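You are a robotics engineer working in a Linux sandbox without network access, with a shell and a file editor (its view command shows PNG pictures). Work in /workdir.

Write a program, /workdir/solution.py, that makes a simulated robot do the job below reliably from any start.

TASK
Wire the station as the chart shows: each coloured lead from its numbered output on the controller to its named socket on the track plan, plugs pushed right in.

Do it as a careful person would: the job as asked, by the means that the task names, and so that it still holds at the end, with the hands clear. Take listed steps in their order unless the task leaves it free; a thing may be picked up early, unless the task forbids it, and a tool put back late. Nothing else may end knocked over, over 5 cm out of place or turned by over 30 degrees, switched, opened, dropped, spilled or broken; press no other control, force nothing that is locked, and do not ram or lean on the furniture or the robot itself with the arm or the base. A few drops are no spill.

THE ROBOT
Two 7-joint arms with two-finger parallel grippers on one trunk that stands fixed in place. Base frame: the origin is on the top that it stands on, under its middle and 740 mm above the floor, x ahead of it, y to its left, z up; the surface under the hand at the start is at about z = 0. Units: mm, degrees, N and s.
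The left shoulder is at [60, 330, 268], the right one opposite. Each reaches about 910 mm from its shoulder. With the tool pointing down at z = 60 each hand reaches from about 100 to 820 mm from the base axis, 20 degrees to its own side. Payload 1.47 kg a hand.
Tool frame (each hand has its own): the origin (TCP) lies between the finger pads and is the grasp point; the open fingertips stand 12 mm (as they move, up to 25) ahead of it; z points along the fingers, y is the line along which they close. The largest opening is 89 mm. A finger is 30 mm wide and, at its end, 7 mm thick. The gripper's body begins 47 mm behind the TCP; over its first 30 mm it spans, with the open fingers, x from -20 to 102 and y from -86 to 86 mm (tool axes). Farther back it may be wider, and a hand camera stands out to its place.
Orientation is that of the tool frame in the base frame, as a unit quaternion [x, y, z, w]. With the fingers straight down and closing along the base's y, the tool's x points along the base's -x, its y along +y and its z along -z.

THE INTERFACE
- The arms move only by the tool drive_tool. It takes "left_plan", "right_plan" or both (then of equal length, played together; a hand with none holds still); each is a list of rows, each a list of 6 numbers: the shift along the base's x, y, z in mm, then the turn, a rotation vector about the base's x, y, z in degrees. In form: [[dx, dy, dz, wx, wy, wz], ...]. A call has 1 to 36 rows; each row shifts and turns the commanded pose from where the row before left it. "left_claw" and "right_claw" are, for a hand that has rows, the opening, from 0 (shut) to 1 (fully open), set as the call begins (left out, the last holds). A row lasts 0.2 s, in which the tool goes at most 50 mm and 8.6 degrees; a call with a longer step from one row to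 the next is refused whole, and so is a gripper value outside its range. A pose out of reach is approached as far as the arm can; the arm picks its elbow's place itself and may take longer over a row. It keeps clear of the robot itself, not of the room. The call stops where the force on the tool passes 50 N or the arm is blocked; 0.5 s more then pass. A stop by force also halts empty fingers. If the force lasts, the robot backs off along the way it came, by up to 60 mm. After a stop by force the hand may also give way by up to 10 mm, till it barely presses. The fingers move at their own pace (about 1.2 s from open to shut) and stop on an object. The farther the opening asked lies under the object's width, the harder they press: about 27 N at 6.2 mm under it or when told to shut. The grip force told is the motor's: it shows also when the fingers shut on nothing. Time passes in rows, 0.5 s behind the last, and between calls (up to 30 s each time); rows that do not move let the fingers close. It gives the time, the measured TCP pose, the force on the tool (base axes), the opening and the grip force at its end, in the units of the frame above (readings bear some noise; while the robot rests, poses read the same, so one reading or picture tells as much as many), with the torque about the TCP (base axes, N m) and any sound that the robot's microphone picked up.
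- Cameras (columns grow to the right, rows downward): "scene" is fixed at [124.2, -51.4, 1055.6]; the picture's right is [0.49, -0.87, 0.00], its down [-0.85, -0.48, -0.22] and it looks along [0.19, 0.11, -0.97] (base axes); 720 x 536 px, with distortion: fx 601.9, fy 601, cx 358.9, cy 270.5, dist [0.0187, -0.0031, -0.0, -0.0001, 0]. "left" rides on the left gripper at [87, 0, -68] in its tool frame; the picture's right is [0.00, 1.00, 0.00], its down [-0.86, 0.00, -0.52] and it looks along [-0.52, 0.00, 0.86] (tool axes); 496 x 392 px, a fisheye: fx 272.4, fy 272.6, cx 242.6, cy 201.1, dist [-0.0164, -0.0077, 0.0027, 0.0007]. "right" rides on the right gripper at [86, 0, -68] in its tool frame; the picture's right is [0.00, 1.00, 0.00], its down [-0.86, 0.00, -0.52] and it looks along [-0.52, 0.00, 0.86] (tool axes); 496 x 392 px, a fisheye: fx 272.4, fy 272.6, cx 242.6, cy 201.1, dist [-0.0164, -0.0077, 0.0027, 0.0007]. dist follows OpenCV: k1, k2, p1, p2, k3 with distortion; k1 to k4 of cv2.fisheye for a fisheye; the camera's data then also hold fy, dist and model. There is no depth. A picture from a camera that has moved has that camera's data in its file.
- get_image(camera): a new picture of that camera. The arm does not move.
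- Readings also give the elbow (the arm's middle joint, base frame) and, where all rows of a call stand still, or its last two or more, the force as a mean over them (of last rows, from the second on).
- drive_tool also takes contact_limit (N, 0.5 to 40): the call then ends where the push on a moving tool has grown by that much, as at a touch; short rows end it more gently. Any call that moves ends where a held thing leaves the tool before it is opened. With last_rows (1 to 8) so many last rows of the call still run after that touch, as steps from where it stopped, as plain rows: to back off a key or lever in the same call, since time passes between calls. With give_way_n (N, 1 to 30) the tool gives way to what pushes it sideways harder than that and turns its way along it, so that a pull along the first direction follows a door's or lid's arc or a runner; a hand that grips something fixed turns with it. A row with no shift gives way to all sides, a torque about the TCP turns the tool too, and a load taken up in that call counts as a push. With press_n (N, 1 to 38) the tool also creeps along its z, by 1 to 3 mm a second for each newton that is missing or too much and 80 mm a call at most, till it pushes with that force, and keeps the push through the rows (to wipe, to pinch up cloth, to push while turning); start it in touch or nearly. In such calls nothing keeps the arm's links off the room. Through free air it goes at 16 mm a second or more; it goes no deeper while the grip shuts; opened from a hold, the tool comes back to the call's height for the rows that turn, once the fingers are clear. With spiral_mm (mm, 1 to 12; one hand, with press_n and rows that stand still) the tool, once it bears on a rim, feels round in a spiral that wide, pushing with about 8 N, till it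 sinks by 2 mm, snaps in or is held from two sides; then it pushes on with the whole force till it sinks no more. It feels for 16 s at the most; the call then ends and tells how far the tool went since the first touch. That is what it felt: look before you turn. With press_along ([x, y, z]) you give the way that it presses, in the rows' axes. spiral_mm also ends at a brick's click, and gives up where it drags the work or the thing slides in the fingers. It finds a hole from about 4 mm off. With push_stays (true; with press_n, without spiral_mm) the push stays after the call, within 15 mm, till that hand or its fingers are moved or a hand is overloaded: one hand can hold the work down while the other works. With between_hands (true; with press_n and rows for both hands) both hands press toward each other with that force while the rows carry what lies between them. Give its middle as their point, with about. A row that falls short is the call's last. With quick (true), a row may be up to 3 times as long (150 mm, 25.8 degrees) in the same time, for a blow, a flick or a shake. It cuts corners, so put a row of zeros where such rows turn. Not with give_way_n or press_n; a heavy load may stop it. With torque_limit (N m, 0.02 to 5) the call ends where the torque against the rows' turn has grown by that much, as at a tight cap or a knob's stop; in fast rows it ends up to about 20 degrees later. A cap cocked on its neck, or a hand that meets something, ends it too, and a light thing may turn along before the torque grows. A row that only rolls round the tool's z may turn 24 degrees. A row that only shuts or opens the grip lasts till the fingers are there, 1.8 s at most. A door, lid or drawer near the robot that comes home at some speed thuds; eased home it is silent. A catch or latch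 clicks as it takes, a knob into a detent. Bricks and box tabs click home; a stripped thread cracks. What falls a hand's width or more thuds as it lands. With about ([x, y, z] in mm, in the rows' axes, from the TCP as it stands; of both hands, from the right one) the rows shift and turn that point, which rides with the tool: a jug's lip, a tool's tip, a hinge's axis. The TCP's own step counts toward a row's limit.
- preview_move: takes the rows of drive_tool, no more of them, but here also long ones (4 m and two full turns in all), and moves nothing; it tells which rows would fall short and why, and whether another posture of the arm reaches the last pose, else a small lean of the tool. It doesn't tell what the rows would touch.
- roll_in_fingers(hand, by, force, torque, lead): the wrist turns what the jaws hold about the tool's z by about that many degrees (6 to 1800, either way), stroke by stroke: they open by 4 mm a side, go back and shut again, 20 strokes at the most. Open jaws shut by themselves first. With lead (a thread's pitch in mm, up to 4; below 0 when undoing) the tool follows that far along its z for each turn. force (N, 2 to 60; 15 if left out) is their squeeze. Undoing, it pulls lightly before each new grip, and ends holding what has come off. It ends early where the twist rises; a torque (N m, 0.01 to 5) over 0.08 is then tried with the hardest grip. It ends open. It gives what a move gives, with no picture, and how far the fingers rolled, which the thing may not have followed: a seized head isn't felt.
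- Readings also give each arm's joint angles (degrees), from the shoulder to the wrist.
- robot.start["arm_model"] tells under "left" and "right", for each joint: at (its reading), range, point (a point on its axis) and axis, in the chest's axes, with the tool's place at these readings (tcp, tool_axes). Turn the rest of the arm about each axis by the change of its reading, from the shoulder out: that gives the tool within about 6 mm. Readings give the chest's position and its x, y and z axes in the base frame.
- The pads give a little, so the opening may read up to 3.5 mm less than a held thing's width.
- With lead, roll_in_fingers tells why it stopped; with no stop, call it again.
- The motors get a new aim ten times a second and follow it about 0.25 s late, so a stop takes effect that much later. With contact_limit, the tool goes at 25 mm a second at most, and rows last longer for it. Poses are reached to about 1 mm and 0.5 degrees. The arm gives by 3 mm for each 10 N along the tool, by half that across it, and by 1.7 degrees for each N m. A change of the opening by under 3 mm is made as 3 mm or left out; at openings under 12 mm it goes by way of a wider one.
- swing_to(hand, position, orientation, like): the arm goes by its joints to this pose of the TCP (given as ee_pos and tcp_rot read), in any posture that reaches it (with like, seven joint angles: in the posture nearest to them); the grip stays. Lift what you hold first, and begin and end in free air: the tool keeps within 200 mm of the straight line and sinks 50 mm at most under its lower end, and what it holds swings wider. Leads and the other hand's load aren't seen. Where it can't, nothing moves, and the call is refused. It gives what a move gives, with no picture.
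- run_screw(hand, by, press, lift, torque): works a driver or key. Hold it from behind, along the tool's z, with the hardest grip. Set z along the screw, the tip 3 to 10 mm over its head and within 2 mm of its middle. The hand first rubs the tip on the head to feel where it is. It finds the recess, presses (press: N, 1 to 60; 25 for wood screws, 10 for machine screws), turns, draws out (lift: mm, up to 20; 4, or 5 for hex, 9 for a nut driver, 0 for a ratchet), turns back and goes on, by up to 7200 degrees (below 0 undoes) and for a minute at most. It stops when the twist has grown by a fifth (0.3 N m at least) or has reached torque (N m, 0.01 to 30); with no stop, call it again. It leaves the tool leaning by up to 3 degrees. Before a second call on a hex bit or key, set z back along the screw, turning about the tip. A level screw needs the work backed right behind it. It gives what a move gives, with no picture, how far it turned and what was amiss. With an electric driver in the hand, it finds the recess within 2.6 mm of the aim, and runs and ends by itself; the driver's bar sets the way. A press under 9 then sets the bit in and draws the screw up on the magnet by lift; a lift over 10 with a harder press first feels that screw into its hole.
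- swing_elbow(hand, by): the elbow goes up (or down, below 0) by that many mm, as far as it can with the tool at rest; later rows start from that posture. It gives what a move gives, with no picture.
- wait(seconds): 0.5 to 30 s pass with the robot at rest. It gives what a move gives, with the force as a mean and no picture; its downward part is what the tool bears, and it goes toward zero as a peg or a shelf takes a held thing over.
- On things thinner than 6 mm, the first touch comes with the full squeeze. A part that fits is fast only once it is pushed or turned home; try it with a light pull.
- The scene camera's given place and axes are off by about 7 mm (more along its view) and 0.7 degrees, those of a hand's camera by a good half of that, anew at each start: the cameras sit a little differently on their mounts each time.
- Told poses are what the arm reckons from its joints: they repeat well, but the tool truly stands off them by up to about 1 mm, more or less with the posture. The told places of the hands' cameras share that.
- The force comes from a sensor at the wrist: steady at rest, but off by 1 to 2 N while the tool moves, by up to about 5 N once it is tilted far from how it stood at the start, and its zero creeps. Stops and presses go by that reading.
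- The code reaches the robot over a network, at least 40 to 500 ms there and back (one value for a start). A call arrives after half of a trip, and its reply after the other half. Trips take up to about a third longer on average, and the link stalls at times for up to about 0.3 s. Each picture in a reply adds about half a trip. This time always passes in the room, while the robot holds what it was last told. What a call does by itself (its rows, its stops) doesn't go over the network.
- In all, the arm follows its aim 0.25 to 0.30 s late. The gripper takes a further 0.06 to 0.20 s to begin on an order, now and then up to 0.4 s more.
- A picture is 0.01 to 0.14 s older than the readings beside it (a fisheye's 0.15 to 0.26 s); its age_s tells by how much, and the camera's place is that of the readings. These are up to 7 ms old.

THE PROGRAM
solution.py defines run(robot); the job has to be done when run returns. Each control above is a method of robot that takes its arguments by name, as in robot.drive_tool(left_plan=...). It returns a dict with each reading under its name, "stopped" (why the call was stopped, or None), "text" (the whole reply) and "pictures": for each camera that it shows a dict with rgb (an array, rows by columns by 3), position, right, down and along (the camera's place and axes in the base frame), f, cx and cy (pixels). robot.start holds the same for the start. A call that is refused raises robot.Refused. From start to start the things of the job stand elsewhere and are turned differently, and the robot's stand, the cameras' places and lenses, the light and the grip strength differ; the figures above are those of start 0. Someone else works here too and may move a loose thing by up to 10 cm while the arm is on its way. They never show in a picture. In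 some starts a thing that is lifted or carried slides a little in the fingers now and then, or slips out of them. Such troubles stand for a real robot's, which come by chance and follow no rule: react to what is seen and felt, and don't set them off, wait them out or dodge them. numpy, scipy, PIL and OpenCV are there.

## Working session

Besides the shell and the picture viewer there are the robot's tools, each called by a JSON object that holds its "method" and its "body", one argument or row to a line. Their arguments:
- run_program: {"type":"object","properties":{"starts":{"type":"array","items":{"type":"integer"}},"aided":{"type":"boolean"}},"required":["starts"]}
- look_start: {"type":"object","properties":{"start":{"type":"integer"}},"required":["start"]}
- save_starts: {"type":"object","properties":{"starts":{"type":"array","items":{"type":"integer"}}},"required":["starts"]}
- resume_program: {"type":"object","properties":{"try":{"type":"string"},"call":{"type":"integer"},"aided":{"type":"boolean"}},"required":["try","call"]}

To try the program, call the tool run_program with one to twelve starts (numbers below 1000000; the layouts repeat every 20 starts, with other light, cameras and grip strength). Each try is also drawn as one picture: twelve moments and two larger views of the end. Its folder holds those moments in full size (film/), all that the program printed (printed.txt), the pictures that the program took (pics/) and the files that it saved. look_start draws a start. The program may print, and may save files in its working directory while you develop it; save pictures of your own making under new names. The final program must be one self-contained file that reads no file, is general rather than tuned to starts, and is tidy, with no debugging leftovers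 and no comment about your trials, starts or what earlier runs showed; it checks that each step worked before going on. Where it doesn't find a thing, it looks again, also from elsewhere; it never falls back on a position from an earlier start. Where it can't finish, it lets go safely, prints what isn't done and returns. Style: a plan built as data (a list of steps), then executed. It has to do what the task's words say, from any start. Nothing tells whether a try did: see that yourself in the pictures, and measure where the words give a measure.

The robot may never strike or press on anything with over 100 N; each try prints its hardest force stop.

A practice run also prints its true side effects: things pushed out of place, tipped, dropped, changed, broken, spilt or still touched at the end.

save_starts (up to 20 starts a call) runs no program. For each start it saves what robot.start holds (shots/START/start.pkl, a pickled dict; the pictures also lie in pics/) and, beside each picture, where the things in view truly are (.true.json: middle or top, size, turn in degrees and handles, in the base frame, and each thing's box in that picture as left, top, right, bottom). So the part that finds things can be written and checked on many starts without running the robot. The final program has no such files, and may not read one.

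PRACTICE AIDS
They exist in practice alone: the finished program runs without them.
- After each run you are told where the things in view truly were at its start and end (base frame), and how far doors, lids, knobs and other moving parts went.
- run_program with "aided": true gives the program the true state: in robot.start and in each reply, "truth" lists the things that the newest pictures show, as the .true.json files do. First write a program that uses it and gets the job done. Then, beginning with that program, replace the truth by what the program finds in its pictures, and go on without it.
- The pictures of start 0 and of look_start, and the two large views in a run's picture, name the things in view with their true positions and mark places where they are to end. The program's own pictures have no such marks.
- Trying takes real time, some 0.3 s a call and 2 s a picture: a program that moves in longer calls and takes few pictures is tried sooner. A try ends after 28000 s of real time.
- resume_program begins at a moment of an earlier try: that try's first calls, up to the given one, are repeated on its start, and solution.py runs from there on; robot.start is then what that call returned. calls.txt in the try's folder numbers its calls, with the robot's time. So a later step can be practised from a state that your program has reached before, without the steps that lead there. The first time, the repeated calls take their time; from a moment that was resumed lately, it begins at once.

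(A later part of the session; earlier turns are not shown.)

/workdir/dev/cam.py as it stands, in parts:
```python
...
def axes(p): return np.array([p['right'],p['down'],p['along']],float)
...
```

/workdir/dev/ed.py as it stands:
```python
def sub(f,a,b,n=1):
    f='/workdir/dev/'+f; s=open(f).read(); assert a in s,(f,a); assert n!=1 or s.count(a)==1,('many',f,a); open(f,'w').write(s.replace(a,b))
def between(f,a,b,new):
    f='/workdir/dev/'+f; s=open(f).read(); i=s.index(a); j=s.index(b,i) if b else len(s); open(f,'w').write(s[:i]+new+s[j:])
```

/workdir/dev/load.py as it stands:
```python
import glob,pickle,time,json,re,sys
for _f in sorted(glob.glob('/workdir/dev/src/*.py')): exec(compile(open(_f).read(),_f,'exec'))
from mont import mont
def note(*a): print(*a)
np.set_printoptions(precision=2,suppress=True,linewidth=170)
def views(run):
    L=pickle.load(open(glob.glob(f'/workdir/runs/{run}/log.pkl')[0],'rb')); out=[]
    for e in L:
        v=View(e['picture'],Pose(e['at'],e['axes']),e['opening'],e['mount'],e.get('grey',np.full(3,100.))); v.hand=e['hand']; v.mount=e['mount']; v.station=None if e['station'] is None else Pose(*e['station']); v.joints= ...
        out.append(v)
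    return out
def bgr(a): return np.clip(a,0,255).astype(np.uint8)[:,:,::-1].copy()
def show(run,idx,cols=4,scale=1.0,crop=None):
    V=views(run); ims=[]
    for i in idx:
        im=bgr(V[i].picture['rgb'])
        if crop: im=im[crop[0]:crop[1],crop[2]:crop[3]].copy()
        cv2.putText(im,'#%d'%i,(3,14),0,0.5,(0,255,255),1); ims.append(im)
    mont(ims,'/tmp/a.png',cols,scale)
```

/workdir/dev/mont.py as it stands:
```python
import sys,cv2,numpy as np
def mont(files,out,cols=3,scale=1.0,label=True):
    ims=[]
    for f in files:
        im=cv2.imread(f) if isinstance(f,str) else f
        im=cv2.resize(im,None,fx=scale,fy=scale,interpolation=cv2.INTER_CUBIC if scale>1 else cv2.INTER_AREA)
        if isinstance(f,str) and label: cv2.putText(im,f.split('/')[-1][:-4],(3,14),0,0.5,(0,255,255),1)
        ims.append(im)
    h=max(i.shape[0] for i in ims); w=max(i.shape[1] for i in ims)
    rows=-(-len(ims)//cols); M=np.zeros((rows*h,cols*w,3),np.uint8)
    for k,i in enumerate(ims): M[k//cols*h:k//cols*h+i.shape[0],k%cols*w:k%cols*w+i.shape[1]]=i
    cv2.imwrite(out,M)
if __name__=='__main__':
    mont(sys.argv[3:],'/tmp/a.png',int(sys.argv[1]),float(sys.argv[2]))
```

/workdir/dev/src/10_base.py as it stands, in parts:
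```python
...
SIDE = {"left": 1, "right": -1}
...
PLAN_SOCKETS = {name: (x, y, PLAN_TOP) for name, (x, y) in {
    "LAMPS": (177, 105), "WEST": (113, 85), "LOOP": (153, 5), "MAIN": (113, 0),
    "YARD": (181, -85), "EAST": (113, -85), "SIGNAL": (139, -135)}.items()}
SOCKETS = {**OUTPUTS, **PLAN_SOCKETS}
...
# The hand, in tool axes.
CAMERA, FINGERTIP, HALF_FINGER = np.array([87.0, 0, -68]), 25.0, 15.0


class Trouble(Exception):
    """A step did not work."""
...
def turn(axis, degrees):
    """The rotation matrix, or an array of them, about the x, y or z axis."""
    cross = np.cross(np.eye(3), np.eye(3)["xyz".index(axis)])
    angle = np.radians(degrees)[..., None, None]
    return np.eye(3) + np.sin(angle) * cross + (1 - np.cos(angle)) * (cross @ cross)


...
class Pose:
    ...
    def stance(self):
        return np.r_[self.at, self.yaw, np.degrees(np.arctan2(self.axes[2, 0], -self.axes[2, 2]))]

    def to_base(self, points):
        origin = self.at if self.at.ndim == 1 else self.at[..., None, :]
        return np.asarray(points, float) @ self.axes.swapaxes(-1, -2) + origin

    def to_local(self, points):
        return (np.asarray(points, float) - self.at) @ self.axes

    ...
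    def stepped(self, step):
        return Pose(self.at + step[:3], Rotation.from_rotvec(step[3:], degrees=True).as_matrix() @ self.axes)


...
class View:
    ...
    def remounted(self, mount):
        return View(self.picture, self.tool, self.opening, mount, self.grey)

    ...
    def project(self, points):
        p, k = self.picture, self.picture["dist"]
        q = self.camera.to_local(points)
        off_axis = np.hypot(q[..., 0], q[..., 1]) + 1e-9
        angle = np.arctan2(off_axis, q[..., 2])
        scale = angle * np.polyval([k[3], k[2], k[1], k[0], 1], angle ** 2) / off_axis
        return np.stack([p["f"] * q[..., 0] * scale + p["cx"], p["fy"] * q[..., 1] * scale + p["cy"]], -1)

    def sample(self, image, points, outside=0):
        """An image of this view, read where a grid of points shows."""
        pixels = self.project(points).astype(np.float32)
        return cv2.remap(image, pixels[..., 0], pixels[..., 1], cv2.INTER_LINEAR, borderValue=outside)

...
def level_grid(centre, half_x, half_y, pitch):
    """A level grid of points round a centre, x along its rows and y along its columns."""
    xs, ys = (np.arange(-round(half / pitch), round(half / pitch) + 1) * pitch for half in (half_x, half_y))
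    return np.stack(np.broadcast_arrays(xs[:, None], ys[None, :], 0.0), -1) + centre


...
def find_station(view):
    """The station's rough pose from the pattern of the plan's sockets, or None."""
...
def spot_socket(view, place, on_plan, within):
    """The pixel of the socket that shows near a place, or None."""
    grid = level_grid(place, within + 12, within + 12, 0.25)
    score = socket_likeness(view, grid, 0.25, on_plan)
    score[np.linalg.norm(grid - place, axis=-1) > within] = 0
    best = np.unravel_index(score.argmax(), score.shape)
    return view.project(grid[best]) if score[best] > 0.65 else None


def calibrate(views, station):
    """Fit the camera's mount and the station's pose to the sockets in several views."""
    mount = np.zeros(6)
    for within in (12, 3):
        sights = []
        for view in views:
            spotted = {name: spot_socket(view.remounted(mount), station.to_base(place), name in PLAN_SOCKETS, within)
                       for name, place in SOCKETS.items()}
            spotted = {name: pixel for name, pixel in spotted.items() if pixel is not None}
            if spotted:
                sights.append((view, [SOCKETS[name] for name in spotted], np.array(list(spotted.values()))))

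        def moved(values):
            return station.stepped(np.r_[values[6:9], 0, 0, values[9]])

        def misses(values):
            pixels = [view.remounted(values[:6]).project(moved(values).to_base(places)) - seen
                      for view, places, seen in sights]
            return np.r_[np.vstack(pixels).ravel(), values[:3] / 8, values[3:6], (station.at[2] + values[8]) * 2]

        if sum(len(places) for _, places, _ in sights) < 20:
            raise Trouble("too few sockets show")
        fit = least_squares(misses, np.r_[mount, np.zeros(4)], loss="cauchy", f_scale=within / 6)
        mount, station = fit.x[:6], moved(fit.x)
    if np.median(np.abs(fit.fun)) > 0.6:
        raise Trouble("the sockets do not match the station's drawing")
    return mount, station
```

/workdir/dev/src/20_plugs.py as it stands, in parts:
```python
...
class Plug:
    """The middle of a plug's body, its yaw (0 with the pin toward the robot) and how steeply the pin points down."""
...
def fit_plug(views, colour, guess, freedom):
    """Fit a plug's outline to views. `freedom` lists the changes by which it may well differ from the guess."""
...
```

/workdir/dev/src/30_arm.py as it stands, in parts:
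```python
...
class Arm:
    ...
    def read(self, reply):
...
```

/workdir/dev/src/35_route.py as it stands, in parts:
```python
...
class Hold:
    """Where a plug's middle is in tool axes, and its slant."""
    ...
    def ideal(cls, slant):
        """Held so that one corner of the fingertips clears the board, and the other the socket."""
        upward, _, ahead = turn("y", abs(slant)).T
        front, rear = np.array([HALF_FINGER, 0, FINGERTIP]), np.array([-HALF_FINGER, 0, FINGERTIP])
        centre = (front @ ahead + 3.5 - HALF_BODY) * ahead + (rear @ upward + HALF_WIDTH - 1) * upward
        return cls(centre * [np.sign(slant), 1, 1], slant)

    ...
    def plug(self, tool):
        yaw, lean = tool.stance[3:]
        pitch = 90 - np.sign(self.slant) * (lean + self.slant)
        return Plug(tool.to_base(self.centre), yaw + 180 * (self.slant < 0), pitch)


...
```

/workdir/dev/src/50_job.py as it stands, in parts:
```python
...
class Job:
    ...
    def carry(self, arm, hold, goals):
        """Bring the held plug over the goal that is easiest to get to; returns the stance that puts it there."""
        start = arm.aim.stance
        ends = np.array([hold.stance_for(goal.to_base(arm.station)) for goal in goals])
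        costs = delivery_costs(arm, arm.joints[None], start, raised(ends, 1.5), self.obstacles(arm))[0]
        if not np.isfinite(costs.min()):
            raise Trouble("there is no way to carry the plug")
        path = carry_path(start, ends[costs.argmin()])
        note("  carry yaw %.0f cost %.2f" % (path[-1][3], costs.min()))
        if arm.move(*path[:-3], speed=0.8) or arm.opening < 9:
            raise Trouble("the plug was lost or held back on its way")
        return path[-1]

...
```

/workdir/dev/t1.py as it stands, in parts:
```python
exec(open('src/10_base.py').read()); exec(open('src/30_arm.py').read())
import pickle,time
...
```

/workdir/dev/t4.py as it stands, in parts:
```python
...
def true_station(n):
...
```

View /tmp/a.png

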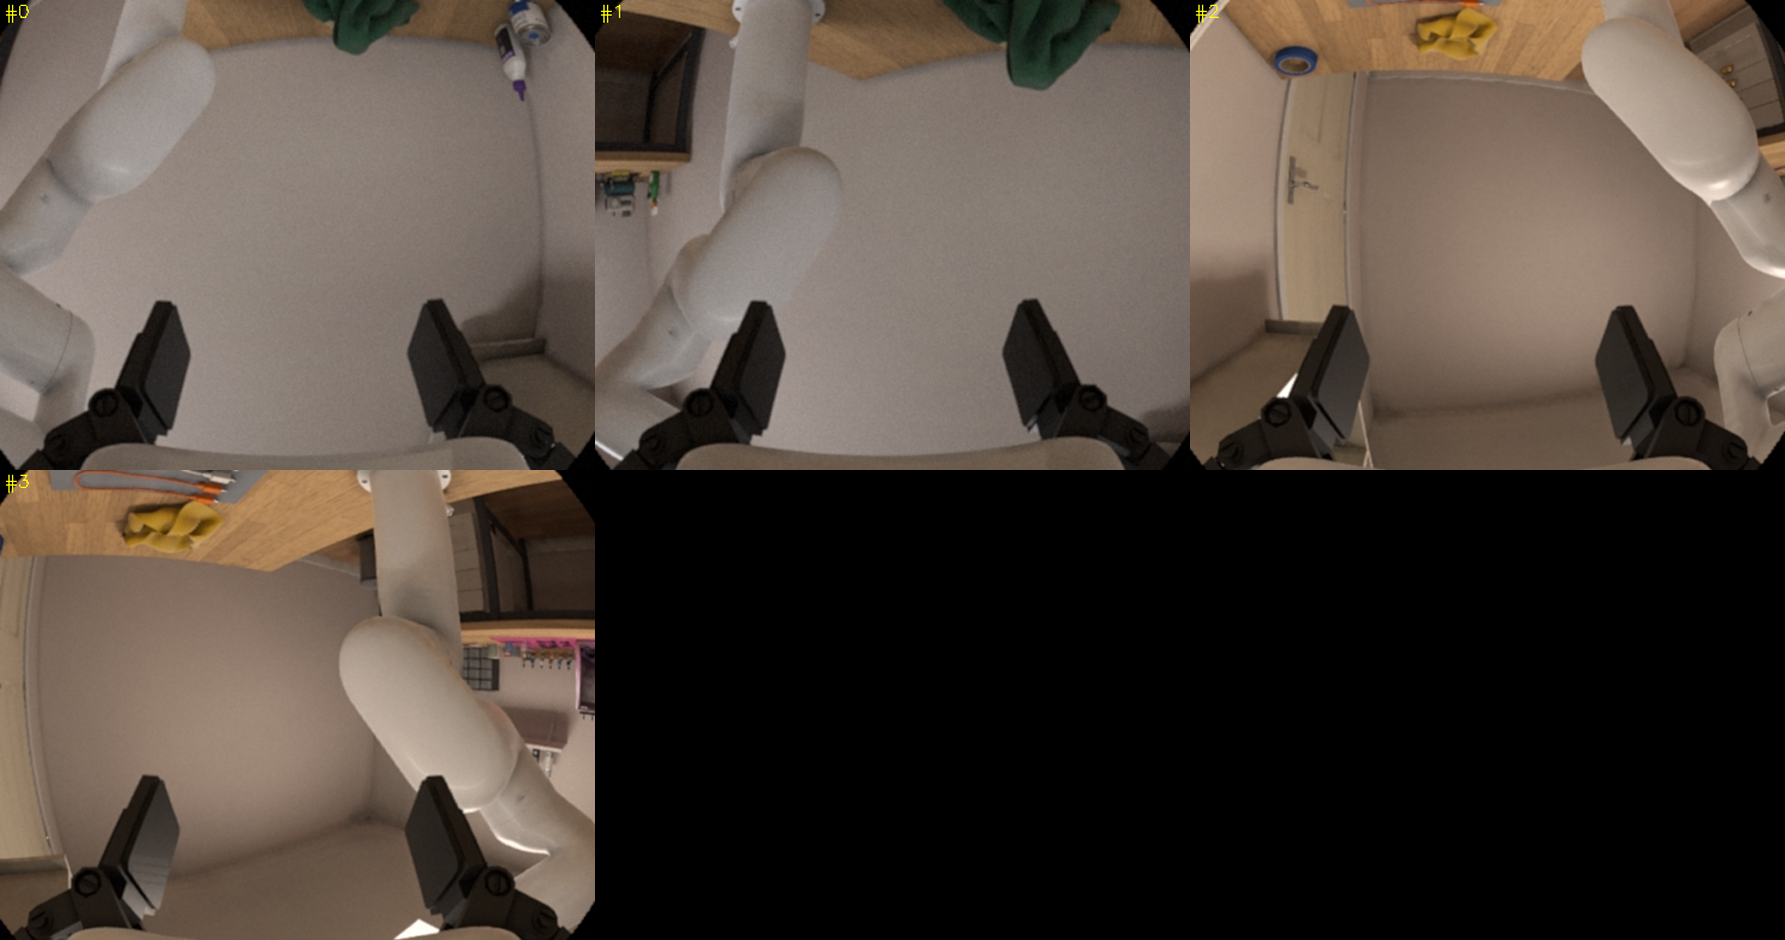

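```bash
cd /workdir/dev; grep -B2 -A3 "stopped" ../runs/015_start17/trace.txt | cut -c1-200 | head -12; python3 - <<'E'
from load import *
V=views('015_start17'); W=views('011_start17'); S=[v.station for v in W if v.hand=='right'][-1]
def ray(v,px):
    p=v.picture; x=np.array([(px[0]-p['cx'])/p['f'],(px[1]-p['cy'])/p['fy']]); r=np.linalg.norm(x); th=r
    k=p['dist']
    for _ in range(10): th=r/np.polyval([k[3],k[2],k[1],k[0],1],th**2)
    return v.camera.axes@np.r_[x/r*np.sin(th),np.cos(th)]
def hit(v,px,z=0):
    d=ray(v,np.array(px)/1.2); return S.to_local(v.camera.at+d*(z-v.camera.at[2])/d[2])
for px in ((220,50),(300,38),(450,42),(495,48)): print(hit(V[0],px))
for px in ((265,80),(350,62),(550,42),(215,65)): print(hit(V[1],px))
# room corner (vertical line) seen in view 0
for px in ((530,130),(541,250),(543,335)):
    d=S.axes.T@ray(V[0],np.array(px)/1.2); c=S.to_local(V[0].camera.at); print('corner at u=420:',c+d*(420-c[0])/d[0])
print('shelf', [ (lambda d,c: c+d*(-780-c[1])/d[1])(S.axes.T@ray(V[0],np.array(px)/1.2),S.to_local(V[0].camera.at)) for px in ((543,340),(465,343))])
E
```

```text
   .9 t17 r n=1  at 329.6 -200.2 329.9 err -0.4 -0.2 -0.1/0.2 F -0.1 0.0 -0.4 op 88.9 J [-78, -40, 98, 98, -7, 125, -53] 
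   .10 r look #1
   .11 t20 r swing at 358.4 -231.0 495.2 J [-94, -44, 83, 67, -10, 138, -86] off 4.9 stopped (right hand): the arm was blocked (hand on something outside); the commanded pose is now the measured one
Trouble('the right arm was stopped on its way')
   .12 t22 r swing at 317.2 -351.3 491.2 J [-52, -37, 40, 98, -7, 115, -110] off 5.0 
   .13 t24 r swing at 320.4 -424.9 333.1 J [-19, -35, -1, 130, 0, 90, -140] off 0.8 
   .14 t26 l swing at 321.8 312.3 457.9 J [-34, -35, 40, 106, -12, 111, -105] off 4.1 
[-280.42 -756.36   -0.04]
[ -87.35 -758.14   -0.04]
[ 255.81 -780.26   -0.04]
[ 373.38 -782.72   -0.04]
[-363.78 -743.52   -0.04]
[-166.66 -763.81   -0.04]
[ 209.97 -762.14   -0.04]
[-378.2  -613.3    -0.04]
corner at u=420: [ 420.   -776.22  208.01]
corner at u=420: [ 420.   -759.73  466.84]
corner at u=420: [ 420.   -717.31  635.49]
shelf [array([ 464.01, -780.  ,  668.57]), array([ 259.46, -780.  ,  661.62])]
```

```bash
cd /workdir/dev
cat > t7.py <<'E'
from load import *
def ray(v,px):
    p=v.picture; x=np.array([(px[0]-p['cx'])/p['f'],(px[1]-p['cy'])/p['fy']]); r=np.linalg.norm(x); th=r
    k=p['dist']
    for _ in range(10): th=r/np.polyval([k[3],k[2],k[1],k[0],1],th**2)
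    return v.camera.axes@np.r_[x/r*np.sin(th),np.cos(th)]
for run in sys.argv[1:]:
    V=views(run); lines=open(f'/workdir/runs/{run}/trace.txt').read().split('\n')
    sock=None
    for i,l in enumerate(lines):
        if l.startswith('== '): colour,sock=l[3:].split(' ',1)
        if l.startswith('  carry yaw') and 'look #' in lines[i+2] and 'look #' in lines[i+4]:
            a,b=[int(lines[i+k].split('#')[1]) for k in (2,4)]
            hops=[]
            for m in lines[i+5:i+60]:
                if m.startswith(('==','TROUBLE','  carry')): break
                if m.startswith('  hop') : hops.append(m[6:].replace('short ',''))
                if m.startswith('   harder'): hops[-1]+=' H'+m[16:]
            S=V[a].station; place=S.to_base(SOCKETS[sock]); lev=turn('z',V[b].tool.yaw)[:,:2]; out=''
            for v in (V[a],V[b]):
                px=spot_socket(v,place,sock in PLAN_SOCKETS,6)
                if px is None: out+='      --      '; continue
                d=ray(v,px); p=v.camera.at+d*(place[2]-v.camera.at[2])/d[2]; e=(p-place)@lev
                out+=' n%5.1f y%5.1f'%tuple(e)
            v=V[b]; lean=v.tool.stance[4]; h=Hold.ideal(-lean); g=h.plug(v.tool)
            v.opening=14.0
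            f=fit_plug([v],colour,Plug(g.centre,g.yaw,90),np.array([[0,0,5,0,0],[*lev[:,1]*3,0,0]],float))
            e=f.centre-g.centre
            print(run[4:],V[a].hand[0],'%-6s %-8s'%(colour,sock),out,'| plug y %.1f a %.1f %.2f|'%(e@lev[:,1],-e[2],f.score),' ; '.join(hops[:3])[:75])
E
python3 t7.py 011_start0 011_start7 011_start17
```

```text
start0 r red    MAIN      n  0.7 y  0.3 n  1.2 y -0.2 | plug y 1.7 a -2.6 0.83| (0, 0) -0.5 [ 0.3 -1.2] SNAP
start0 l red    output 3  n  0.7 y  0.4 n  2.1 y  0.4 | plug y 0.3 a -0.1 0.90| (0, 0) 1.1 [ 0.  -0.2] SNAP
start0 r green  WEST      n  0.7 y  0.0 n  1.2 y  0.6 | plug y 2.0 a -1.7 0.73| (0, 0) -0.2 [-0.1  0.7] SNAP
start0 r green  output 5  n  1.6 y -0.2 n  3.1 y  0.2 | plug y 11.4 a -2.8 0.03| (0, 0) 8.9 [-0.7  1.7]  ; (-2.5, 0) 8.8 [-3.   0.6]  ; (2.5, 0) -0.6 [ 2.6 
start0 r blue   output 1  n  0.8 y  0.0 n  2.1 y -0.4 | plug y 1.9 a -1.1 0.76| (0, 0) 8.5 [-0.3  0.2]  H-0.2 SNAP
start0 r blue   LOOP      n  0.2 y  0.5 n  0.2 y -0.1 | plug y 0.5 a -2.5 0.79| (0, 0) 8.3 [-1.1 -0.1]  H-0.8 SNAP
start0 l white  output 4  n -0.1 y  0.6 n  0.1 y  0.5 | plug y 11.9 a -0.9 0.01| (0, 0) -0.6 [-0.3  0. ] SNAP
start7 r red    MAIN      n  1.0 y  0.5 n  0.7 y  0.3 | plug y -0.5 a -1.1 0.85| (0, 0) 10.0 [-0.7  1.7]  ; (-2.5, 0) 1.1 [-1.8  0.7] SNAP
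start7 r red    output 3  n  2.0 y  0.3 n  4.0 y  0.0 | plug y -1.7 a -0.8 0.82| (0, 0) 0.6 [1.5 1.3] SNAP
start7 r green  WEST      n  0.5 y  0.5 n  0.7 y  0.2 | plug y 0.9 a -0.6 0.59| (0, 0) 1.3 [-0.7  1.2] SNAP
start7 r green  output 5  n -0.3 y -1.0 n -0.2 y -1.2 | plug y 3.6 a -14.6 0.74| (0, 0) 73.9 [-90.7 113.7]  ; (-2.5, 0) 73.9 [-90.7 113.7]  ; (2.5, 0) 73.9 
start7 r green  output 5  n  0.9 y  0.2 n  1.8 y -0.0 | plug y 11.2 a -0.2 0.03| (0, 0) 0.9 [ 0.6 -0.2] SNAP
start7 l blue   output 1  n  0.2 y  0.1 n  0.9 y -0.1 | plug y 0.9 a -0.6 0.72| (0, 0) -0.2 [-0.3 -0.5] SNAP
start7 l blue   LOOP      n -0.5 y  0.5      --       | plug y 1.1 a -0.0 0.75| (0, 0) 1.8 [ 0.  -0.9] SNAP
start7 l white  output 4  n -0.5 y -0.1 n  0.3 y -0.2 | plug y 11.5 a -0.1 0.00| (0, 0) -0.2 [-1.  -0.7] SNAP
start17 r red    MAIN      n  1.8 y  0.7 n  2.7 y  0.4 | plug y -0.5 a -1.0 0.84| (0, 0) 1.6 [0.3 0.3] SNAP
start17 l red    output 3  n  0.7 y -0.0 n  2.0 y -0.3 | plug y -1.1 a -0.1 0.88| (0, 0) 0.7 [0.2 0.3] SNAP
start17 l green  WEST      n  1.4 y -0.7 n  1.6 y -0.5 | plug y -0.8 a -0.6 0.63| (0, 0) 1.1 [-0.1  0.2] SNAP
start17 l green  output 5  n  0.4 y  0.4 n  2.6 y -0.1 | plug y 12.0 a -2.1 0.00| (0, 0) 1.9 [-0.3 -0.1] SNAP
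start17 l blue   output 1  n  1.9 y -0.4 n  2.6 y -0.5 | plug y -1.1 a 0.1 0.70| (0, 0) 1.1 [ 0.3 -0.1] SNAP
start17 l blue   LOOP      n -1.6 y -1.1      --       | plug y 1.8 a -0.2 0.52| (0, 0) -0.1 [1.1 0.5] SNAP
start17 l white  output 4  n  0.4 y  0.6 n  0.7 y  0.2 | plug y 12.0 a -0.1 0.00| (0, 0) 0.4 [0.4 0.2] SNAP
start17 l white  EAST      n  4.5 y -3.9      --       | plug y 11.8 a -0.1 0.00| (0, 0) 0.2 [ 2.  -0.7] SNAP
start17 l purple output 7  n -0.3 y -1.2 n  1.0 y -0.8 | plug y 11.9 a -2.1 0.00| (0, 0) 6.3 [ 0.2 -1.5]  H0.5  ; (-2.5, 0) 5.3 [-3.5 -0.9]  H4.6  ; (2.5, 0)
start17 r purple output 7  n  3.0 y -0.2 n  3.0 y -0.6 | plug y 11.8 a -2.8 0.02| (0, 0) 1.2 [ 0.1 -0.8] SNAP
start17 l purple SIGNAL    n  0.0 y  0.0 n -0.0 y -0.0 | plug y -1.7 a -0.4 0.54| (0, 0) 1.2 [0.2 0.4] SNAP
start17 r yellow YARD      n  2.2 y  0.4      --       | plug y 0.2 a 0.5 0.87| (0, 0) 1.5 [-0.4  0.3] SNAP
start17 r yellow output 2  n  2.4 y  0.5 n  3.4 y -0.2 | plug y -0.9 a 1.1 0.69| (0, 0) 2.4 [0.2 0.3] SNAP
start17 l orange LAMPS     n -1.6 y -3.6 n -3.8 y -3.0 | plug y -1.3 a -1.4 0.87| (0, 0) 7.2 [ 0.3 -1.2]  H-0.8  ; (-2.5, 0) -1.6 [-3.  -0.3]  H-3.7  ; (2.5,
start17 l orange LAMPS     n -1.8 y -3.5 n -5.3 y -2.7 | plug y 0.0 a 4.8 0.78| (0, 0) 10.7 [-1.2 -0.1]  ; (-2.5, 0) 10.9 [-2.  -0.2]  ; (2.5, 0) 9.4 [ 1.8
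start17 l orange LAMPS     n  5.0 y -1.6 n  3.8 y -1.3 | plug y -1.0 a 2.5 0.88| (0, 0) 7.1 [0.8 0.5]  H-2.3 SNAP
start17 l orange output 6  n  4.2 y -1.6 n  0.1 y -0.5 | plug y -1.3 a -0.1 0.87| (0, 0) 10.6 [0.1 0.3]  ; (-2.5, 0) 10.5 [-3.3 -0.2]  ; (2.5, 0) 10.8 [2.3 0
start17 l orange output 6  n  1.7 y -2.9 n  0.6 y -2.9 | plug y -0.8 a 0.3 0.91| (0, 0) 8.1 [-0.5  0.4]  H4.1  ; (-2.5, 0) 4.1 [-3.   0.2]  H2.4  ; (2.5, 0)
start17 l orange output 6  n  3.9 y -1.8      --       | plug y -1.5 a -0.3 0.80| (0, 0) 5.8 [-4.   2.3]  H-4.1  ; (-2.5, 0) -4.3 [-2.9  0.2]  H-4.4  ; (2.5,
```

```bash
cd /workdir/dev; cat > t8.py <<'E'
from load import *
ims=[]
for run in ('011_start0','011_start7','011_start17'):
    V=views(run)
    for hand in SIDE:
        for lo,hi in ((43,47),):
            vs=[v for v in V if v.hand==hand and lo<v.opening<hi]
            ys,zs=np.arange(-40,40.01,0.125),np.arange(34,9.9,-0.125)
            g=np.stack(np.broadcast_arrays(15.0,ys[None,:],zs[:,None]),-1)
            im=np.median([v.sample(v.picture['rgb'].astype(np.float32),v.tool.to_base(g)) for v in vs],0)
            b=bgr(im*2); b[:,320]=(0,255,255); b[int((34-23.5)*8)]=(0,255,255)
            gr=im.mean(2); prof=gr[(zs<20)&(zs>15)].mean(0); d=np.gradient(cv2.GaussianBlur(prof[None],(0,0),3)[0])
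            l=ys[np.argmin(np.where((ys<-24)&(ys>-35),d,0))]; r=ys[np.argmax(np.where((ys>24)&(ys<35),d,0))]
            tips=[]
            for c in (l+3,r-3):
                p=gr[:,np.abs(ys-c)<1.5].mean(1); d=np.gradient(cv2.GaussianBlur(p[None],(0,0),3)[0]); tips.append(zs[np.argmin(np.where((zs>16)&(zs<30),d,0))])
            print(run,hand,len(vs),'mid %.2f width %.2f'%((l+r)/2,r-l),'tips',np.round(tips,2),'op %.1f'%np.mean([v.opening for v in vs]),vs[0].mount, vs[0].station.at,'%.2f'%vs[0].station.yaw)
            ims.append(b)
mont(ims,'/tmp/a.png',2,1.0)
E
python3 t8.py; grep -n "def true_station" -A12 t4.py
```

```text
011_start0 left 8 mid 0.31 width 59.38 tips [21.38 21.38] op 44.8 [ 0.95  1.17  4.32 -0.08  0.2  -0.2 ] [251.19 -38.39   0.11] -2.23
011_start0 right 5 mid 1.06 width 60.62 tips [24.5  24.62] op 45.0 [ 0.53 -4.18 -0.03  0.3  -0.27  0.54] [250.49 -36.62  -0.02] -2.59
011_start7 left 10 mid 0.12 width 60.00 tips [22.38 22.  ] op 44.7 [ 5.87  3.    6.12 -0.22  0.02 -0.19] [184.06  54.98  -0.04] 0.05
011_start7 right 5 mid -0.12 width 59.75 tips [21.25 21.  ] op 45.1 [ 4.14  2.91  0.25 -0.55 -0.21 -0.17] [185.16  54.78  -0.12] -0.19
011_start17 left 18 mid -0.81 width 59.62 tips [22.12 22.5 ] op 44.9 [-1.92 -2.26  1.22 -0.58  0.29 -0.3 ] [279.37 112.47   0.09] 3.32
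011_start17 right 4 mid 0.62 width 59.00 tips [21.38 20.38] op 45.2 [-2.98 -0.33 -3.48  0.01 -0.05  0.39] [279.17 114.07   0.04] 2.52
4:def true_station(n):
5-    P={}
6-    for f in glob.glob(f'/workdir/shots/{n}/pics/*.true.json'):
7-        for t in json.load(open(f))['things']:
8-            if t['name'].endswith('plug'): P.setdefault(t['name'],set()).add(tuple(t['centre']))
9-    c={k.split()[0]:np.mean(list(v),0) for k,v in P.items() if len(v)==2}
10-    V=dict(green=204.5,blue=271.5,white=338.5,red=-204.5,yellow=-344.5)
11-    A=np.array([[1,V[k]] for k in c]); X=np.linalg.lstsq(A,np.array(list(c.values())),rcond=None)[0]
12-    yaw=np.degrees(np.arctan2(-X[1,0],X[1,1])); R=turn('z',yaw)
13-    return Pose(np.r_[X[0,:2],0]+R@[4,0,0],R)
14-LEAD=dict(green=(188,221),blue=(255,288),white=(322,355),orange=(388,422),red=(-188,-221),purple=(-258,-291),yellow=(-328,-361))
15-SEQ=[('red','MAIN','output 3'),('green','WEST','output 5'),('blue','output 1','LOOP'),('white','output 4','EAST'),('purple','output 7','SIGNAL'),('yellow','YARD','output 2'),('orange','LAMPS','output 6')]
16-if __name__=='__main__':
```

View /tmp/a.png

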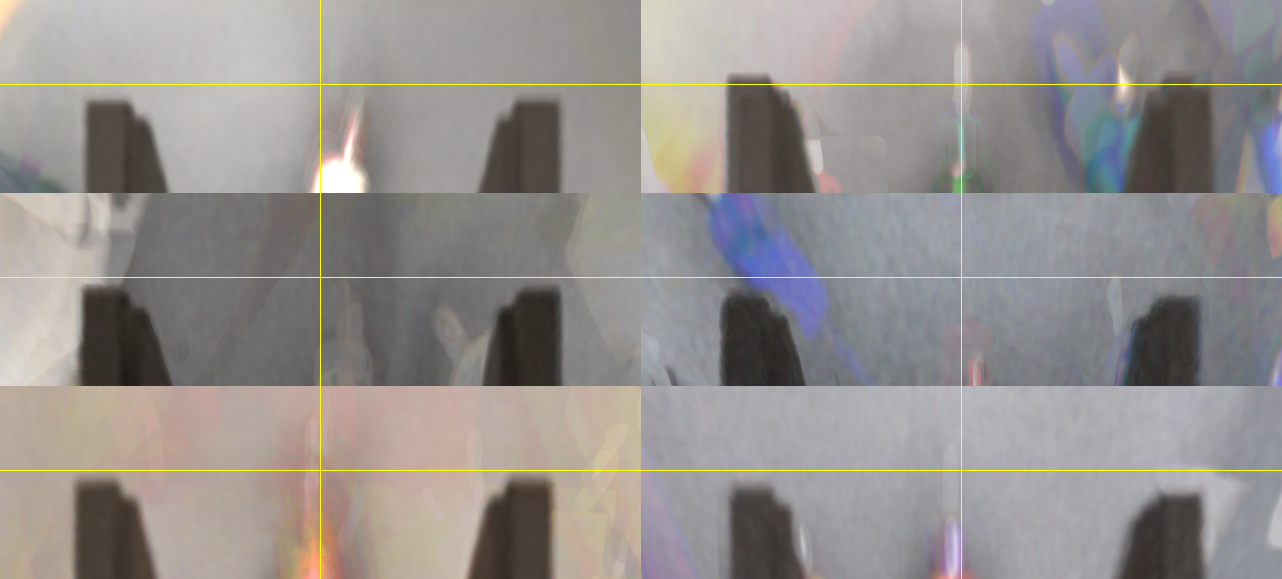

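```bash
cd /workdir/dev
cat > t9.py <<'E'
from load import *
import t4x
TIP=np.array([15,51.4,12.0])
def spot_fingertips(views):
    view, shade = views[0], np.median([view.rgb.mean(2) for view in views], 0)
    flat = level_grid(np.zeros(3), 17, 17, 0.2)[..., [2, 0, 1]]
    near = level_grid(np.zeros(3), 5, 5, 0.2)
    pattern = cv2.GaussianBlur(np.float32(np.sign(near[..., :2].max(-1))), (0, 0), 2)
    pixels = []
    for side in (-1, 1):
        grid = view.tool.to_base((flat + TIP) * [1, side, 1])
        score = np.pad(cv2.matchTemplate(view.sample(shade, grid), pattern, cv2.TM_CCOEFF_NORMED), len(pattern) // 2)
        best=np.unravel_index(score.argmax(), score.shape)
        pixels.append(np.r_[view.project(grid[best]),score.max()])
    return np.array(pixels)
if __name__=='__main__':
    D=[]
    for run in ['011_start0','011_start7','011_start17']+['005_start%d'%n for n in (1,3,4,6,7,14,17,18)]:
        V=views(run); T=t4x.true_station(int(run.split('start')[1]))
        for hand in SIDE:
            vs=[v.remounted(np.zeros(6)) for v in V if v.hand==hand and v.opening>88][:4]
            try: m,S=calibrate(vs,find_station(vs[0]))
            except Exception as e: print(run,hand,e); continue
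            px=spot_fingertips(vs); v=vs[0].remounted(m); out=[]
            for p,side in zip(px,(-1,1)):
                q=least_squares(lambda a:v.project(v.tool.to_base([15,a[0],a[1]]))-p[:2],[side*51,12]).x; out+=list(q)
            print(run,hand,np.round(out,1),px[:,2],'station err',(S.at-T.at),'%.2f'%(S.yaw-T.yaw)); D.append(out)
    D=np.array(D); print(D.mean(0),D.std(0))
E
sed -n 1,15p t4.py > t4x.py; python3 t9.py
```

```text
011_start0 left [-51.4  10.5  52.5  10.9] [0.9  0.98] station err [ 2.13 -0.23  0.11] 0.07
011_start0 right [-50.9  11.4  53.4  10.6] [0.99 0.88] station err [ 1.42  1.54 -0.02] -0.29
011_start7 left [-51.4  10.3  52.6  10.6] [0.88 0.94] station err [ 2.06  0.15 -0.04] 0.05
011_start7 right [-51.2  10.5  52.6  10.3] [0.99 0.92] station err [ 3.16 -0.06 -0.12] -0.19
011_start17 left [-53.   10.7  51.2  11.1] [0.95 0.97] station err [3.45 0.09 0.09] 0.49
011_start17 right [-49.8   9.6  51.7   8.8] [0.99 0.93] station err [3.25 1.69 0.04] -0.31
005_start1 left [-52.4  10.2  51.4   9.9] [0.98 0.99] station err [ 1.88 -0.38  0.4 ] -0.29
005_start1 right [-51.8  10.5  52.2   9.1] [0.99 0.97] station err [0.91 0.7  0.41] -0.47
005_start3 left [-55.4  12.5  50.7  11.4] [0.92 0.9 ] station err [ 0.08 -1.92  0.03] -0.28
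005_start3 right [-49.3   8.1  55.1   9.4] [1.   0.89] station err [0.79 0.36 1.83] 0.62
005_start4 left [-50.8  10.9  53.6  11.8] [0.81 0.99] station err [ 1.3   0.74 -0.18] 0.33
005_start4 right [-53.7  10.4  49.6   8.9] [0.99 0.94] station err [ 2.52 -0.18  1.43] -0.79
005_start6 left [-52.8  11.4  52.   10.4] [0.93 0.98] station err [1.   0.09 0.76] -0.60
005_start6 right [-50.4   8.7  52.6   8.6] [0.99 0.87] station err [1.62 0.24 0.73] 0.22
005_start7 left [-51.   10.   53.   10.8] [0.94 0.98] station err [2.07 0.03 0.16] 0.10
005_start7 right [-52.1   8.6  50.1   8. ] [0.99 0.88] station err [2.66 0.13 0.39] -0.36
005_start14 left [-51.4  11.6  53.6  12.4] [0.85 0.98] station err [ 1.91  0.61 -0.3 ] 0.34
005_start14 right [-51.6   8.4  50.3   7.5] [0.97 0.9 ] station err [ 3.85 -0.1   0.58] -0.41
005_start17 left [-51.7   9.7  50.8  10.3] [0.9  0.95] station err [ 1.03 -2.99  1.6 ] -0.53
005_start17 right [-51.1   8.6  53.3   8.6] [0.98 0.93] station err [2.7  2.01 3.2 ] -0.07
005_start18 left [-51.9  11.1  52.   10.8] [0.95 0.98] station err [ 1.65 -0.17 -0.14] -0.21
005_start18 right [-54.    9.9  48.7   8.4] [0.99 0.98] station err [ 2.8  -1.02  0.34] -0.66
[-51.79  10.15  51.96   9.94] [1.36 1.13 1.47 1.28]
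```

```bash
cd /workdir/dev; cat > t10.py <<'E'
from load import *
import t4x, t9
def calib2(views, station, wf, free):
    tips=t9.spot_fingertips(views)[:,:2]; TIPS=np.array([[15,-51.9,10.1],[15,51.9,10.1]])
    mount = np.zeros(6)
    for within in (12, 3):
        sights = []
        for view in views:
            spotted = {name: spot_socket(view.remounted(mount), station.to_base(place), name in PLAN_SOCKETS, within) for name, place in SOCKETS.items()}
            spotted = {name: pixel for name, pixel in spotted.items() if pixel is not None}
            if spotted: sights.append((view, [SOCKETS[name] for name in spotted], np.array(list(spotted.values()))))
        def moved(values): return station.stepped(np.r_[values[6:9], 0, 0, values[9]])
        def misses(values):
            own=values[10:].reshape(-1,6)
            pixels = [view.remounted(values[:6]+o*[free[0]]*1 if False else values[:6]+o*np.repeat(free,3)).project(moved(values).to_base(places)) - seen for (view, places, seen),o in zip(sights,own)]
            f=wf*(views[0].remounted(values[:6]).project(views[0].tool.to_base(TIPS))-tips)
            return np.r_[np.vstack(pixels).ravel(), f.ravel(), values[:3] / 8, values[3:6]/2, (station.at[2] + values[8]) * 1, values[10:]*0.3]
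        fit = least_squares(misses, np.r_[mount, np.zeros(4+6*len(sights))], loss="soft_l1", f_scale=within / 6)
        mount, station = fit.x[:6], moved(fit.x)
    return mount, station, np.median(np.abs(fit.fun[:2*sum(len(s[1]) for s in sights)]))
if __name__=='__main__':
  data=[]
  for run in ['011_start0','011_start7','011_start17']+['005_start%d'%n for n in (1,4,6,7,14,18)]:
    V=views(run); T=t4x.true_station(int(run.split('start')[1]))
    for hand in SIDE:
        vs=[v.remounted(np.zeros(6)) for v in V if v.hand==hand and v.opening>88][:4]
        data.append((vs,find_station(vs[0]),T))
  for wf,free in ((0,(0,0)),(1,(0,0)),(3,(0,0)),(1,(.4,.06)),(1,(.6,.15))):
    E=[]
    for vs,S0,T in data:
        m,S,r=calib2(vs,S0,wf,free); E.append([*(S.at-T.at),S.yaw-T.yaw,r])
    E=np.array(E); print(wf,free,'mean',E.mean(0),'std',E.std(0),'arm diff rms',np.sqrt(((E[::2]-E[1::2])**2).mean(0)), 'l-r',(E[::2]-E[1::2]).mean(0))
E
python3 t10.py
```

```text
0 (0, 0) mean [ 2.19  0.21  0.26 -0.17  0.12] std [0.82 0.63 0.45 0.35 0.04] arm diff rms [1.01 1.   0.71 0.64 0.06] l-r [-0.55 -0.24 -0.24  0.38 -0.02]
1 (0, 0) mean [ 2.09  0.1   0.4  -0.06  0.15] std [0.71 0.6  0.43 0.27 0.04] arm diff rms [0.71 0.88 0.75 0.48 0.05] l-r [-0.11 -0.23 -0.23  0.21 -0.01]
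3 (0, 0) mean [ 1.99  0.03  0.45 -0.02  0.21] std [0.67 0.5  0.38 0.22 0.05] arm diff rms [0.79 0.63 0.6  0.34 0.08] l-r [ 0.1  -0.1  -0.23  0.1  -0.03]
1 (0.4, 0.06) mean [ 2.24 -0.1   0.25 -0.08  0.07] std [0.61 0.44 0.23 0.12 0.01] arm diff rms [0.67 0.51 0.28 0.19 0.02] l-r [-0.04  0.11  0.03  0.03 -0.01]
1 (0.6, 0.15) mean [ 2.32 -0.14  0.18 -0.07  0.07] std [0.65 0.47 0.18 0.11 0.01] arm diff rms [0.69 0.48 0.21 0.18 0.02] l-r [-0.    0.12  0.03 -0.04 -0.01]
```

```bash
cd /workdir/dev; python3 - <<'E'
from ed import *
between('src/10_base.py','def calibrate(views, station):',None,'''def spot_fingertips(views):
    """The pixels of the outer corners of the two open fingertips."""
    view, shade = views[0], np.median([view.rgb.mean(2) for view in views], 0)
    round_tip = level_grid(np.zeros(3), 17, 17, 0.2)[..., [2, 0, 1]]
    pattern = cv2.GaussianBlur(np.float32(np.sign(level_grid(np.zeros(3), 5, 5, 0.2)[..., :2].max(-1))), (0, 0), 2)
    pixels = []
    for tip in OPEN_TIPS:
        grid = view.tool.to_base(tip + round_tip * np.sign(tip))
        score = np.pad(cv2.matchTemplate(view.sample(shade, grid), pattern, cv2.TM_CCOEFF_NORMED), len(pattern) // 2)
        pixels.append(view.project(grid[np.unravel_index(score.argmax(), score.shape)]))
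    return np.array(pixels)


def calibrate(views, station):
    """Fit the camera's mount and the station's pose to the fingertips and the sockets in several views."""
    mount, tips = np.zeros(6), spot_fingertips(views)
    for within in (12, 3):
        sights = []
        for view in views:
            spotted = {name: spot_socket(view.remounted(mount), station.to_base(place), name in PLAN_SOCKETS, within)
                       for name, place in SOCKETS.items()}
            spotted = {name: view.remounted(mount).project(at) for name, at in spotted.items() if at is not None}
            if spotted:
                sights.append((view, [SOCKETS[name] for name in spotted], np.array(list(spotted.values()))))

        def moved(values):
            return station.stepped(np.r_[values[6:9], 0, 0, values[9]])

        def misses(values):
            sways = values[10:].reshape(-1, 6) * np.repeat([0.5, 0.1], 3)  # each told pose is a little off
            pixels = [view.remounted(values[:6] + sway).project(moved(values).to_base(places)) - seen
                      for (view, places, seen), sway in zip(sights, sways)]
            pixels.append(views[0].remounted(values[:6]).project(views[0].tool.to_base(OPEN_TIPS)) - tips)
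            return np.r_[np.vstack(pixels).ravel(), values[:3] / 8, values[3:6] / 2, moved(values).at[2], values[10:] * 0.3]

        if sum(len(places) for _, places, _ in sights) < 20:
            raise Trouble("too few sockets show")
        fit = least_squares(misses, np.r_[mount, np.zeros(4 + 6 * len(sights))], loss="soft_l1", f_scale=within / 6)
        mount, station = fit.x[:6], moved(fit.x)
    if np.percentile(np.abs(fit.fun), 80) > 0.8:
        raise Trouble("the sockets do not match the station's drawing")
    return mount, station


''')
sub('src/10_base.py','''    """The pixel of the socket that shows near a place, or None."""''','''    """The middle of the socket that shows near a place, or None."""''')
sub('src/10_base.py',"return view.project(grid[best]) if score[best] > 0.65 else None","return grid[best] if score[best] > 0.65 else None")
sub('src/10_base.py',"np.array([87.0, 0, -68]), 25.0, 15.0\n","np.array([87.0, 0, -68]), 25.0, 15.0\nOPEN_TIPS = np.array([[15, -51.9, 10.1], [15, 51.9, 10.1]])\n")
E
cat > t7.py <<'E'
from load import *
for run in sys.argv[1:]:
    V=views(run); lines=open(f'/workdir/runs/{run}/trace.txt').read().split('\n')
    C={}
    for hand in SIDE:
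        vs=[v.remounted(np.zeros(6)) for v in V if v.hand==hand and v.opening>88][:4]; t=time.time(); C[hand]=calibrate(vs,find_station(vs[0]))
    for i,l in enumerate(lines):
        if l.startswith('== '): colour,sock=l[3:].split(' ',1)
        if l.startswith('  down to'): down=l[10:]
        if l.startswith('  carry yaw') and 'look #' in lines[i+2] and 'look #' in lines[i+4]:
            a,b=[int(lines[i+k].split('#')[1]) for k in (2,4)]
            hops=[]
            for m in lines[i+5:i+60]:
                if m.startswith(('==','TROUBLE','  carry')): break
                if m.startswith('  hop') : hops.append(m[6:].replace('short ',''))
                if m.startswith('   harder'): hops[-1]+=' H'+m[16:]
            S=V[a].station; place=S.to_base(SOCKETS[sock]); lev=turn('z',V[b].tool.yaw)[:,:2]
            m,S2=C[V[a].hand]; p2=S2.to_base(SOCKETS[sock]); out='cal n%5.1f y%5.1f |'%tuple((p2-place)@lev)
            for v in (V[a],V[b]):
                p=spot_socket(v.remounted(m),p2,sock in PLAN_SOCKETS,6)
                out+='      --      ' if p is None else ' n%5.1f y%5.1f'%tuple((p-place)@lev)
            print(run[9:],V[a].hand[0],'%-6s %-8s'%(colour,sock),out,'|',down[-13:].split()[-1] if 'stop' not in down else down[-13:],' ; '.join(hops[:3])[7:70])
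E
python3 t7.py 011_start0 011_start7 011_start17
```

```text
0 r red    MAIN     cal n  0.3 y -1.4 | n  1.5 y -1.3 n  2.3 y -1.8 | 0.5] -0.5 [ 0.3 -1.2] SNAP
0 l red    output 3 cal n  0.0 y -0.4 | n  0.7 y -0.0 n  2.5 y  0.0 | ] 1.1 [ 0.  -0.2] SNAP
0 r green  WEST     cal n  0.9 y -1.0 | n  1.3 y -1.7 n  2.5 y -1.1 | 0.9] -0.2 [-0.1  0.7] SNAP
0 r green  output 5 cal n  1.2 y -1.3 | n  2.0 y -1.6 n  4.2 y -1.4 | ] 8.9 [-0.7  1.7]  ; (-2.5, 0) 8.8 [-3.   0.6]  ; (2.5, 0) -0.6 [
0 r blue   output 1 cal n -0.1 y -1.7 | n  1.4 y -1.6 n  3.1 y -2.1 | 0.2] 8.5 [-0.3  0.2]  H-0.2 SNAP
0 r blue   LOOP     cal n  1.2 y -0.4 | n  0.8 y -1.1 n  1.2 y -1.5 | 0.5] 8.3 [-1.1 -0.1]  H-0.8 SNAP
0 l white  output 4 cal n  0.1 y -0.3 | n -0.0 y  0.2 n  0.2 y -0.1 | 0.2] -0.6 [-0.3  0. ] SNAP
7 r red    MAIN     cal n  0.5 y -0.6 | n  1.2 y -0.3 n  1.0 y -0.3 | -0.1] 10.0 [-0.7  1.7]  ; (-2.5, 0) 1.1 [-1.8  0.7] SNAP
7 r red    output 3 cal n -0.7 y -0.4 | n  2.1 y -0.4 n  4.1 y -0.7 | 0.7] 0.6 [1.5 1.3] SNAP
7 r green  WEST     cal n  0.4 y -0.6 | n  0.9 y -0.1 n  0.9 y -0.3 |  1.1] stopped 1.3 [-0.7  1.2] SNAP
7 r green  output 5 cal n  0.8 y -0.4 | n  0.5 y -1.4 n  0.3 y -1.5 | 0.3] 73.9 [-90.7 113.7]  ; (-2.5, 0) 73.9 [-90.7 113.7]  ; (2.5, 0) 
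7 r green  output 5 cal n  0.8 y -0.1 | n  1.2 y -0.5 n  1.7 y -0.7 | 0.8] 0.9 [ 0.6 -0.2] SNAP
7 l blue   output 1 cal n  0.1 y -0.9 | n  0.7 y -0.3 n  1.1 y -0.6 | -0.4] -0.2 [-0.3 -0.5] SNAP
7 l blue   LOOP     cal n  0.6 y -0.6 | n -0.1 y  0.2      --       | 0.2] 1.8 [ 0.  -0.9] SNAP
7 l white  output 4 cal n  0.7 y -0.1 | n -0.2 y -0.6 n  0.6 y -0.7 | -0.4] -0.2 [-1.  -0.7] SNAP
17 r red    MAIN     cal n -0.9 y -0.6 | n -0.1 y -0.6 n  0.1 y -0.6 |  1.6] stopped 1.6 [0.3 0.3] SNAP
17 l red    output 3 cal n  0.3 y  0.5 | n  0.5 y  1.1 n  2.4 y  0.8 | 0.1] 0.7 [0.2 0.3] SNAP
17 l green  WEST     cal n -0.1 y -0.1 | n  1.4 y  0.4 n  2.1 y  0.6 |  2. ] stopped 1.1 [-0.1  0.2] SNAP
17 l green  output 5 cal n -0.5 y  0.7 | n  0.3 y  1.5 n  3.0 y  0.9 | -0.1] 1.9 [-0.3 -0.1] SNAP
17 l blue   output 1 cal n  0.6 y -0.2 | n  2.0 y  0.6 n  3.0 y  0.6 | ] 1.1 [ 0.3 -0.1] SNAP
17 l blue   LOOP     cal n -0.4 y -0.3 | n -1.6 y -0.3      --       |  1.7] stopped -0.1 [1.1 0.5] SNAP
17 l white  output 4 cal n -0.1 y  0.7 | n  0.5 y  1.5 n  1.3 y  1.0 | 0.2] 0.4 [0.4 0.2] SNAP
17 l white  EAST     cal n -0.2 y -0.9 | n  4.2 y -2.9      --       |  1.9] stopped 0.2 [ 2.  -0.7] SNAP
17 l purple output 7 cal n -1.2 y  0.6 | n -0.5 y -0.2 n  1.6 y  0.2 | 0.5] 6.3 [ 0.2 -1.5]  H0.5  ; (-2.5, 0) 5.3 [-3.5 -0.9]  H4.6  ; (2.
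17 r purple output 7 cal n -0.5 y -0.9 | n  0.7 y -1.5 n -0.5 y -1.6 | 0.1] 1.2 [ 0.1 -0.8] SNAP
17 l purple SIGNAL   cal n -1.0 y  0.7 | n -0.1 y  1.2 n  0.4 y  1.0 | 0.4] 1.2 [0.2 0.4] SNAP
17 r yellow YARD     cal n -0.7 y -0.2 | n  0.4 y -0.8      --       | -0.4] 1.5 [-0.4  0.3] SNAP
17 r yellow output 2 cal n -1.4 y -0.2 | n  0.6 y -0.6 n  0.9 y -1.1 | 0.8] 2.4 [0.2 0.3] SNAP
17 l orange LAMPS    cal n  0.4 y -0.3 | n -1.5 y -2.7 n -3.4 y -2.2 |  4. ] stopped 7.2 [ 0.3 -1.2]  H-0.8  ; (-2.5, 0) -1.6 [-3.  -0.3]  H-3.7  ; 
17 l orange LAMPS    cal n  0.4 y -0.3 | n -2.1 y -2.4 n -5.3 y -1.8 |  1.3] stopped 10.7 [-1.2 -0.1]  ; (-2.5, 0) 10.9 [-2.  -0.2]  ; (2.5, 0) 9.4 
17 l orange LAMPS    cal n  0.5 y  0.1 | n  4.8 y -0.5 n  4.4 y -0.2 | 0.2] 7.1 [0.8 0.5]  H-2.3 SNAP
17 l orange output 6 cal n  0.7 y -0.8 | n  4.0 y -0.5 n  0.6 y  0.3 |  3.4] stopped 10.6 [0.1 0.3]  ; (-2.5, 0) 10.5 [-3.3 -0.2]  ; (2.5, 0) 10.8 [
17 l orange output 6 cal n  0.7 y -0.8 | n  1.7 y -1.9 n  0.9 y -1.9 |  2.1] stopped 8.1 [-0.5  0.4]  H4.1  ; (-2.5, 0) 4.1 [-3.   0.2]  H2.4  ; (2.
17 l orange output 6 cal n  0.7 y -0.8 | n  3.9 y -0.8      --       | -0.2] 5.8 [-4.   2.3]  H-4.1  ; (-2.5, 0) -4.3 [-2.9  0.2]  H-4.4  ; 
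```

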